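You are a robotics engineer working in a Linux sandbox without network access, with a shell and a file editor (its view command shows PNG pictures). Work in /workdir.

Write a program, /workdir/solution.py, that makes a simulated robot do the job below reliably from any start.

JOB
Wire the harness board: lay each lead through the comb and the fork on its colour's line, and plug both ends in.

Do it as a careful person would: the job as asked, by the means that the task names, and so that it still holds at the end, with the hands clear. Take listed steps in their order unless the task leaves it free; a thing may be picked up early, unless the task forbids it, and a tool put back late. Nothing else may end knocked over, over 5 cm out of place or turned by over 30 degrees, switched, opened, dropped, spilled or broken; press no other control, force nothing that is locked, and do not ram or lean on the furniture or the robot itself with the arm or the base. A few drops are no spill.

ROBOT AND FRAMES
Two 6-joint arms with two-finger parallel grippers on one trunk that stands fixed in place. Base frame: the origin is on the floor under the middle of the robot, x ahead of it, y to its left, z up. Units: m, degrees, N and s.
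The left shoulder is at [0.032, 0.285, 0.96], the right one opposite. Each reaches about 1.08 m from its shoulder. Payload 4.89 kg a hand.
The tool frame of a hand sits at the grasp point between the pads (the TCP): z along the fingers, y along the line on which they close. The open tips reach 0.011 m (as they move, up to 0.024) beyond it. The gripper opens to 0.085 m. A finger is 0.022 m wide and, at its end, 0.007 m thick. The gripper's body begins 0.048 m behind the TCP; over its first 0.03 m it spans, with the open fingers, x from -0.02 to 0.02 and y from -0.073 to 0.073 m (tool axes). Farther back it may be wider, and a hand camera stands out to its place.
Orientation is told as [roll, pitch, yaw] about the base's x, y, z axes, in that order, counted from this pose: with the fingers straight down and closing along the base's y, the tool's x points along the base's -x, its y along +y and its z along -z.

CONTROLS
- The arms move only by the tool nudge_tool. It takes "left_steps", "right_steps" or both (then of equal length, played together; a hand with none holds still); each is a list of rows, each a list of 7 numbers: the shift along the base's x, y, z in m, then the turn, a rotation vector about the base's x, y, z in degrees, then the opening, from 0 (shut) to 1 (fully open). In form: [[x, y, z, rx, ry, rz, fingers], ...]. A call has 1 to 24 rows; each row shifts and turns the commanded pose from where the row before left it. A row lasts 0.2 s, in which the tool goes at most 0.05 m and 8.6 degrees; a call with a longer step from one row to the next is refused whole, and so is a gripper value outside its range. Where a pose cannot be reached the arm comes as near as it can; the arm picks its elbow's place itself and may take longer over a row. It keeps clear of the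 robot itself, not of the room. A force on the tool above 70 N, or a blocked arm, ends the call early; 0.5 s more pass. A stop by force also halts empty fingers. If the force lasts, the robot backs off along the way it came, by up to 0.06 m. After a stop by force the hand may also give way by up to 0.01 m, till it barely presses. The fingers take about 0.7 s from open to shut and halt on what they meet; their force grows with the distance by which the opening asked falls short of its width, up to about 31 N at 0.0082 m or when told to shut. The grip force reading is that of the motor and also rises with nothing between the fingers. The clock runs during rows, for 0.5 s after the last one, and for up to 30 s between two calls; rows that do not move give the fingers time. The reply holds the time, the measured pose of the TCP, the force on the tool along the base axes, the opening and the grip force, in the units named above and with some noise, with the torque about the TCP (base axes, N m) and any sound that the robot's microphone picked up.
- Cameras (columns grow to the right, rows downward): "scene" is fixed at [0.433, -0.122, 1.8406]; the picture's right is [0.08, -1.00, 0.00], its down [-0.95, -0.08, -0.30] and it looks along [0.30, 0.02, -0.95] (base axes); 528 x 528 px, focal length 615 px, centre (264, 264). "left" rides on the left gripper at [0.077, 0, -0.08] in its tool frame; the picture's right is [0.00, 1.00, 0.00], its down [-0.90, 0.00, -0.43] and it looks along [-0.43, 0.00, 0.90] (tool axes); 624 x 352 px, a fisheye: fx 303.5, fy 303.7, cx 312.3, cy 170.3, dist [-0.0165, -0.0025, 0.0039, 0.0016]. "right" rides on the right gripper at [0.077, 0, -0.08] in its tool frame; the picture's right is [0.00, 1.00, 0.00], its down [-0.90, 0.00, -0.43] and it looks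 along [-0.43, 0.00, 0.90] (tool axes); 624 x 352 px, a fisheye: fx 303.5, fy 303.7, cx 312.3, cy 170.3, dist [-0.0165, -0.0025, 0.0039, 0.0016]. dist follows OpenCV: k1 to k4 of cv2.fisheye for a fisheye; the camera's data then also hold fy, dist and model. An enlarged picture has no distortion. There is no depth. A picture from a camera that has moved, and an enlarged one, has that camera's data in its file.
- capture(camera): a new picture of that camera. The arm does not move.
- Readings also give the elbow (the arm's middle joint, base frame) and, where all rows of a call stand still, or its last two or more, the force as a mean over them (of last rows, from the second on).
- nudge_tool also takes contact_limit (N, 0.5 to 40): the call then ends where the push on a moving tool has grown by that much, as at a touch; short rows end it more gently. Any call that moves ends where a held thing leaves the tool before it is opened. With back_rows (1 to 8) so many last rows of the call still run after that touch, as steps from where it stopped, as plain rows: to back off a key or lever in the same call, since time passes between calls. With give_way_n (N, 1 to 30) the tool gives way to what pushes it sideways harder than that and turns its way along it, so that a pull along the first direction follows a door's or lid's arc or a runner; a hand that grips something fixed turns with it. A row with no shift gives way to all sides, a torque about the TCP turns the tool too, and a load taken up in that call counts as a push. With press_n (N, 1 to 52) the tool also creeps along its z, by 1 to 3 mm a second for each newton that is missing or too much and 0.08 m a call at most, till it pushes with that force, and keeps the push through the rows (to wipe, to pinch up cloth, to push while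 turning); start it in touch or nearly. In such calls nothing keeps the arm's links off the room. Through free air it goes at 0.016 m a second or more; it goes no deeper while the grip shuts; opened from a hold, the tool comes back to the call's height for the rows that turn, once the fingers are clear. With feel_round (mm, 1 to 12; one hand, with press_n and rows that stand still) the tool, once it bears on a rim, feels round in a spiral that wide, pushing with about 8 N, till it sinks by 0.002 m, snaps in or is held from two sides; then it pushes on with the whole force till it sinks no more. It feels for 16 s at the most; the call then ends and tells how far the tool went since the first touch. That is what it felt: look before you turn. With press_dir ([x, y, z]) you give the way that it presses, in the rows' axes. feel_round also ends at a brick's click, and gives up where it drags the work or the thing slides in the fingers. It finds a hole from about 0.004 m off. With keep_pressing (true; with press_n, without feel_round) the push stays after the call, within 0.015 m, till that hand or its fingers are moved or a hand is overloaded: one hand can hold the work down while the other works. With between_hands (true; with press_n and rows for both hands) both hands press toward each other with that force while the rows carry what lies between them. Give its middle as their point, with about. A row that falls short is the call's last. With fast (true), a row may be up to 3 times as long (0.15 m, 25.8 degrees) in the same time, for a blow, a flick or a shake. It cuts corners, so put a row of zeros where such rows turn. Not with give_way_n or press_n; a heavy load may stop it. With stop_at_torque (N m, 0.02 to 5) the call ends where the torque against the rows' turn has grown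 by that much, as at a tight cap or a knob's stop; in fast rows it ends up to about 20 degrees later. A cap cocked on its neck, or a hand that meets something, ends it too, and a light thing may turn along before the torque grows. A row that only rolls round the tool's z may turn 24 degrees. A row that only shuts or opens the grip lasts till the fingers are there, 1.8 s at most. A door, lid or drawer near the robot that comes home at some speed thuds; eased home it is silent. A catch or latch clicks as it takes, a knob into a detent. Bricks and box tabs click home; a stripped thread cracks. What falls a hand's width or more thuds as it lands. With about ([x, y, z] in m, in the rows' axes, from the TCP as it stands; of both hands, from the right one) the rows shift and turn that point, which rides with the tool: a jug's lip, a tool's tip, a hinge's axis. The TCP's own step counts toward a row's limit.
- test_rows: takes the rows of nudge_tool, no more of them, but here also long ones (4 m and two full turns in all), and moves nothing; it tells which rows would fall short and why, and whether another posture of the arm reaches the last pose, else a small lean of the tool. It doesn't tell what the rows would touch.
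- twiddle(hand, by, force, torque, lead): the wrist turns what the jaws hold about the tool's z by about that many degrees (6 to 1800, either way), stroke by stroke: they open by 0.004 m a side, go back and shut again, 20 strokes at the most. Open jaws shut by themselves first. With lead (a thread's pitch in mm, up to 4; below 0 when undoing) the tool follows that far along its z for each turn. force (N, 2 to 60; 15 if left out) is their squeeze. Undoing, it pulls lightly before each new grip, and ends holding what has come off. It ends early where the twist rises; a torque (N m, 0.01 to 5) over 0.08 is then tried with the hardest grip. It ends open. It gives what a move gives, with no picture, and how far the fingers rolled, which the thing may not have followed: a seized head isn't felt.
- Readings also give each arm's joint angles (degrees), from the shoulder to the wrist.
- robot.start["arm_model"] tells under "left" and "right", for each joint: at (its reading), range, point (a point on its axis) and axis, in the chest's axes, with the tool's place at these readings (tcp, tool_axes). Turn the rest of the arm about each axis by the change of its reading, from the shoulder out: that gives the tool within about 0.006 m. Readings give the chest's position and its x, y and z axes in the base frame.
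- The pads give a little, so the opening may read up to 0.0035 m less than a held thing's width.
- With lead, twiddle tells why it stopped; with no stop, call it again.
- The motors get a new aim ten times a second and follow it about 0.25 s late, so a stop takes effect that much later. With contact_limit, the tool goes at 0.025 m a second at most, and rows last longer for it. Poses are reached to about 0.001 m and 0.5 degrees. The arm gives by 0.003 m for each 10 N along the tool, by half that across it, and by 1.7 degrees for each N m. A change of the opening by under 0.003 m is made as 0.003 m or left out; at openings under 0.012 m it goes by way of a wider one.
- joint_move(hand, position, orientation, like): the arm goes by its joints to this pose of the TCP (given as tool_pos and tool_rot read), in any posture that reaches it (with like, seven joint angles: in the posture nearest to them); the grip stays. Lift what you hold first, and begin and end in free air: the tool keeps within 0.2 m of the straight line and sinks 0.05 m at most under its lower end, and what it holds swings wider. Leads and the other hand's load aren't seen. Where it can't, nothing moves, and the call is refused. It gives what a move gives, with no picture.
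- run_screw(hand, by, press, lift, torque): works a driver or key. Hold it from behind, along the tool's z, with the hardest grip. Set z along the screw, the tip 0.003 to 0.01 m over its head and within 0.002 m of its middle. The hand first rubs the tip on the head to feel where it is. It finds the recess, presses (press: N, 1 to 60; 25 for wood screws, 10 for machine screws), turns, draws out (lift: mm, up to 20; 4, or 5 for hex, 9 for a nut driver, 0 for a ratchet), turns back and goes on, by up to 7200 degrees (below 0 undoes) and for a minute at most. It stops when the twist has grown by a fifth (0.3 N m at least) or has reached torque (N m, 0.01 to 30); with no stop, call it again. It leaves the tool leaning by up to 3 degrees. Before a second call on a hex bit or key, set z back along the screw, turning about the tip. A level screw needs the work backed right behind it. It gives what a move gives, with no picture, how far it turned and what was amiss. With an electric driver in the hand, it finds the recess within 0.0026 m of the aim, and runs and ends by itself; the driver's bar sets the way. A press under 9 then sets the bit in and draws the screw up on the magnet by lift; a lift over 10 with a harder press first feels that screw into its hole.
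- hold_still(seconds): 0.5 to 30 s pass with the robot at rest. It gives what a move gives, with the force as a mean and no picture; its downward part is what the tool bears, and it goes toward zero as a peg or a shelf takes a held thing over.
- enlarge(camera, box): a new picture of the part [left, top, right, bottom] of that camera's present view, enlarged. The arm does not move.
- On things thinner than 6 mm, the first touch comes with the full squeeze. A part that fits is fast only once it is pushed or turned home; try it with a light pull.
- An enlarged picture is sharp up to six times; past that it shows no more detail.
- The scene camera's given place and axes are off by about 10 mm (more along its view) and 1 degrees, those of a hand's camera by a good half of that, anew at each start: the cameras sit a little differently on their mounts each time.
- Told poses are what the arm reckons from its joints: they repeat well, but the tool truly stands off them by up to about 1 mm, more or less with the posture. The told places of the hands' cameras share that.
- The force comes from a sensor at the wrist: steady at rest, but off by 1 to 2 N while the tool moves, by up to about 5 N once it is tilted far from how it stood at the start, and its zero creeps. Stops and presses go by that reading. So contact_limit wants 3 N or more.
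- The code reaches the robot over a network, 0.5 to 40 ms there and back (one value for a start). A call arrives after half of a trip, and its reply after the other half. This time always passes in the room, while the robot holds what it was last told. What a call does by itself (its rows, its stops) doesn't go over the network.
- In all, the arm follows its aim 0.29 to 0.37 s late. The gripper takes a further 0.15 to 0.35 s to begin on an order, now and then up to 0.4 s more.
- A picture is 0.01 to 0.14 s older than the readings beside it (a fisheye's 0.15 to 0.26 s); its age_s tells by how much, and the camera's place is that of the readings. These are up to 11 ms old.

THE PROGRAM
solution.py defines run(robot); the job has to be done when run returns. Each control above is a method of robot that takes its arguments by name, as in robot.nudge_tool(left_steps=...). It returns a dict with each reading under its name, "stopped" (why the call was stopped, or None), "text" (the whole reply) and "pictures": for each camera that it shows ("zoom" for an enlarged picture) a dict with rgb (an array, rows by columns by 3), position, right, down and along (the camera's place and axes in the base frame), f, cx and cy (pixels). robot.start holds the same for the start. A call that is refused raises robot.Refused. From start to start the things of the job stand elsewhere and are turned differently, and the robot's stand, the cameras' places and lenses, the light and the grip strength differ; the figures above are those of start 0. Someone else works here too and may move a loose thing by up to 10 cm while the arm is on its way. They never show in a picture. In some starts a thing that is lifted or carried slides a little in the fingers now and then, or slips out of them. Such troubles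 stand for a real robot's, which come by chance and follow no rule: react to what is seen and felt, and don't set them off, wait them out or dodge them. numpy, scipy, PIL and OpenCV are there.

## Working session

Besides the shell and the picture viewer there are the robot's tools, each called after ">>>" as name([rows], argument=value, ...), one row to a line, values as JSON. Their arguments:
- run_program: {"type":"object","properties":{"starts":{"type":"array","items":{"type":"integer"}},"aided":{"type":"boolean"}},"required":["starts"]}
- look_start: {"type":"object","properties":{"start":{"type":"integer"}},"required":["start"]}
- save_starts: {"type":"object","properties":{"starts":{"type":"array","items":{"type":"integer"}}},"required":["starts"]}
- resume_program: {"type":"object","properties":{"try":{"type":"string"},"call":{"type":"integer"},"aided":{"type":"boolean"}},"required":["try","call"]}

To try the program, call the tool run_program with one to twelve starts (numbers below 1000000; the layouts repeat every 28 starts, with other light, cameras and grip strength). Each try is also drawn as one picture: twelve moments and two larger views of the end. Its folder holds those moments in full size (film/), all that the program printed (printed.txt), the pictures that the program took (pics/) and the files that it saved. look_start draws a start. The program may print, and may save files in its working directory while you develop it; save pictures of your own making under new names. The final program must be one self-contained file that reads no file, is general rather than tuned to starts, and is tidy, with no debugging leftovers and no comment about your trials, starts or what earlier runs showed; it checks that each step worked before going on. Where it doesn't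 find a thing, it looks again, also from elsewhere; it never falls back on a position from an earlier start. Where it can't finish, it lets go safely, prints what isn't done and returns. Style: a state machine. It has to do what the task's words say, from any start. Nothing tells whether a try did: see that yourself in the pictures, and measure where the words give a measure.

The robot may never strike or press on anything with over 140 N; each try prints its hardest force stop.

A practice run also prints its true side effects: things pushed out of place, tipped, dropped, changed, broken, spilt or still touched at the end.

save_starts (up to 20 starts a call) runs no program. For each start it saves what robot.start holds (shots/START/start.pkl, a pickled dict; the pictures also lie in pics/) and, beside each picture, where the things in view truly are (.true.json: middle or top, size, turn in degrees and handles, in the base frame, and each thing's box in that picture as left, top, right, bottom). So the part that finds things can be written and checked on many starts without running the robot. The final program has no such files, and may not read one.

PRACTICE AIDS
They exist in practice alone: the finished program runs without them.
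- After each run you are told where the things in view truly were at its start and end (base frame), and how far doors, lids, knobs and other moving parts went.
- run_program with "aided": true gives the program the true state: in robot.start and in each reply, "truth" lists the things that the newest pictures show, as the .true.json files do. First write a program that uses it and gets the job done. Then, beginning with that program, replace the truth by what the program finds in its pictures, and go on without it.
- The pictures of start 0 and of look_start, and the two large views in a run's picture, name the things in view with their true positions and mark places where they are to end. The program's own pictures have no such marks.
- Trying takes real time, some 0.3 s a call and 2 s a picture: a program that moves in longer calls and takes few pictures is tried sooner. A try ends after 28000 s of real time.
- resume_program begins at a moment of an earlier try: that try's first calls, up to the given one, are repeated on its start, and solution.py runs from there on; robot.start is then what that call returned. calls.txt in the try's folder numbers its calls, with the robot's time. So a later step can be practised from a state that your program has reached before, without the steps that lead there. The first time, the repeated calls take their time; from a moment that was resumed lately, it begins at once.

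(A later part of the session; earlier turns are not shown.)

View /workdir/view/b.png

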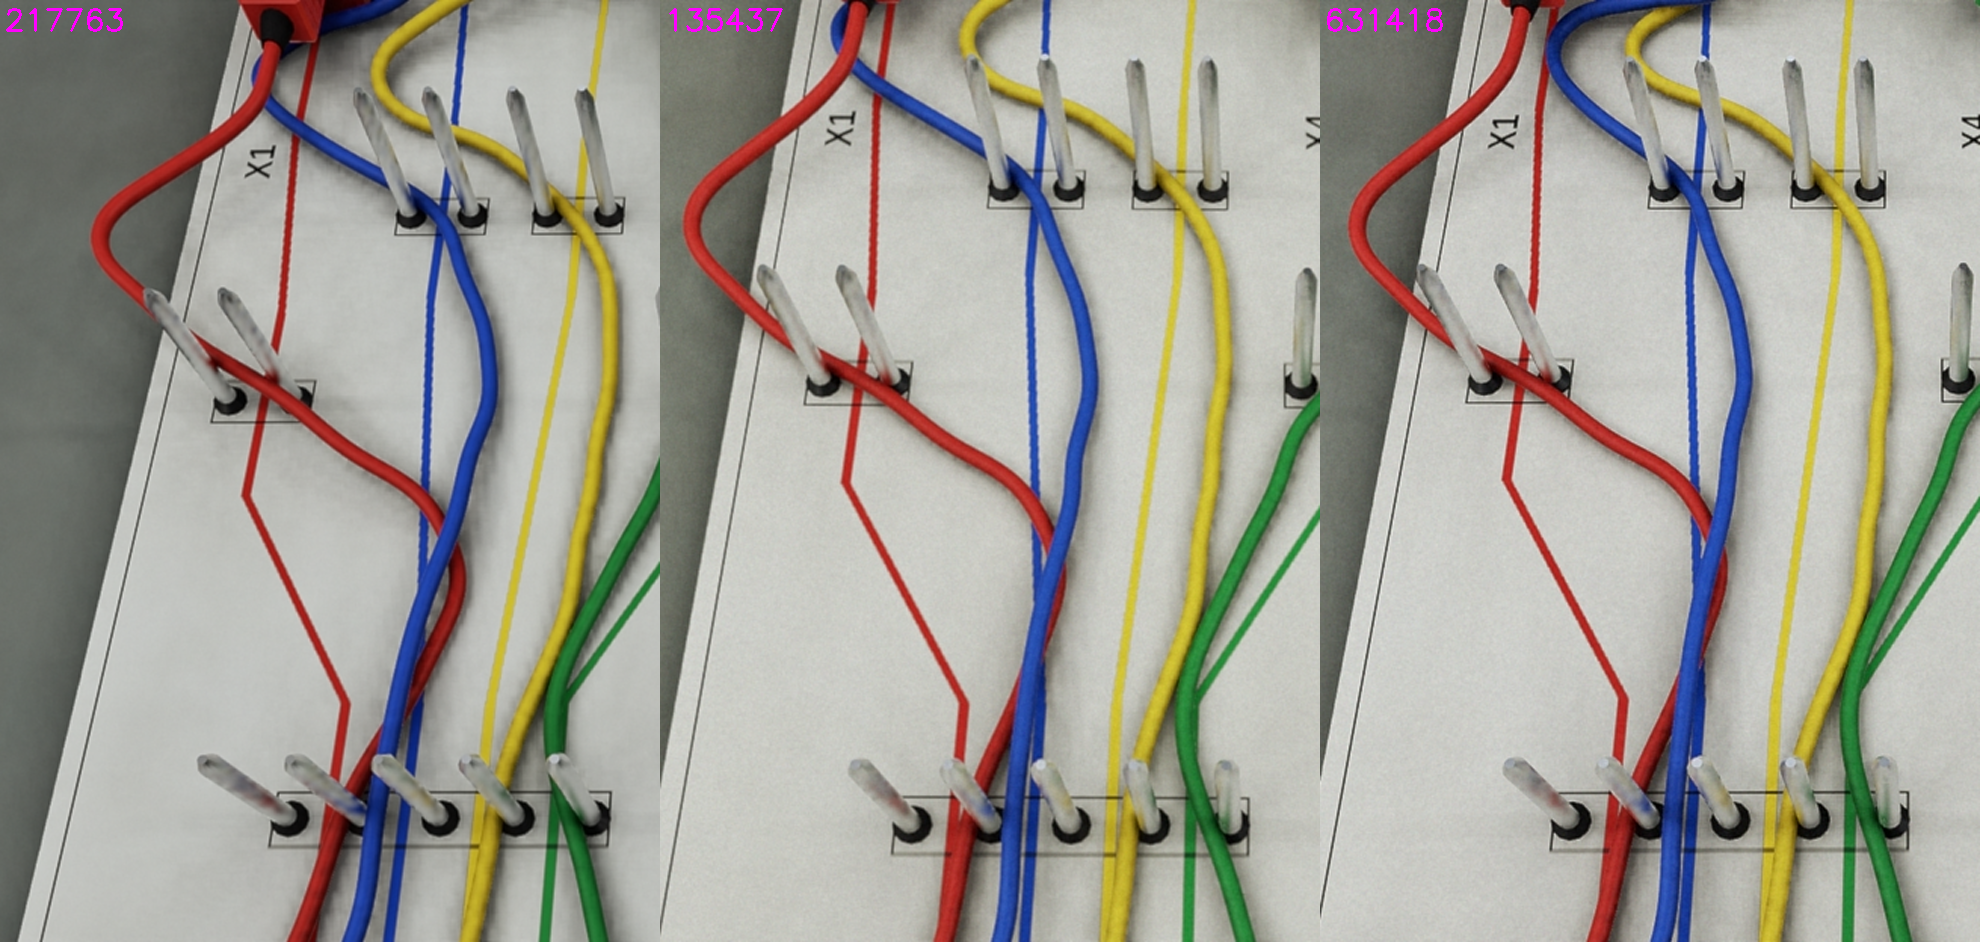

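View /workdir/runs/064_start217763/film.png

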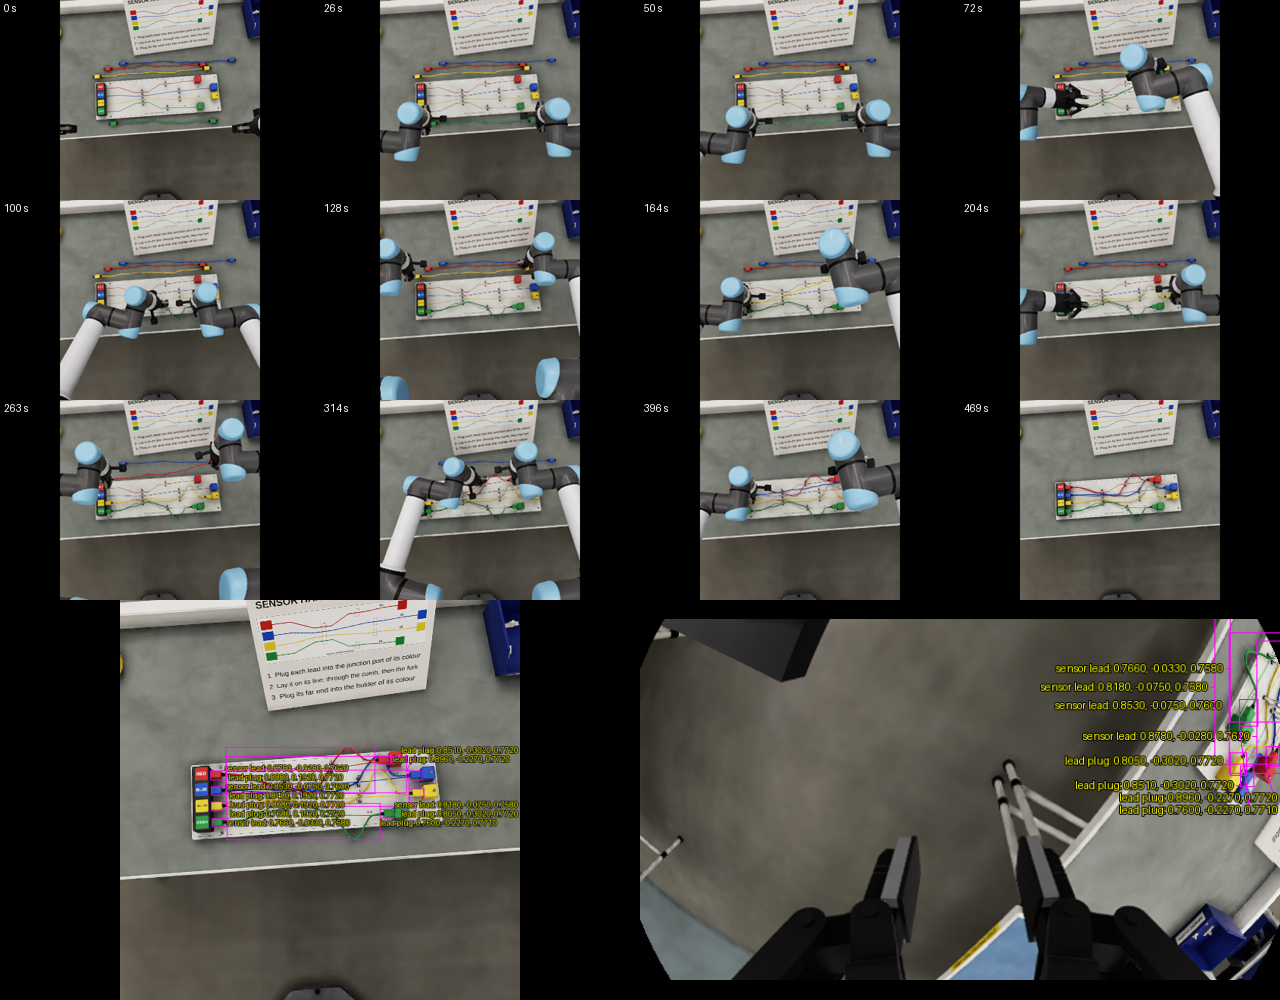

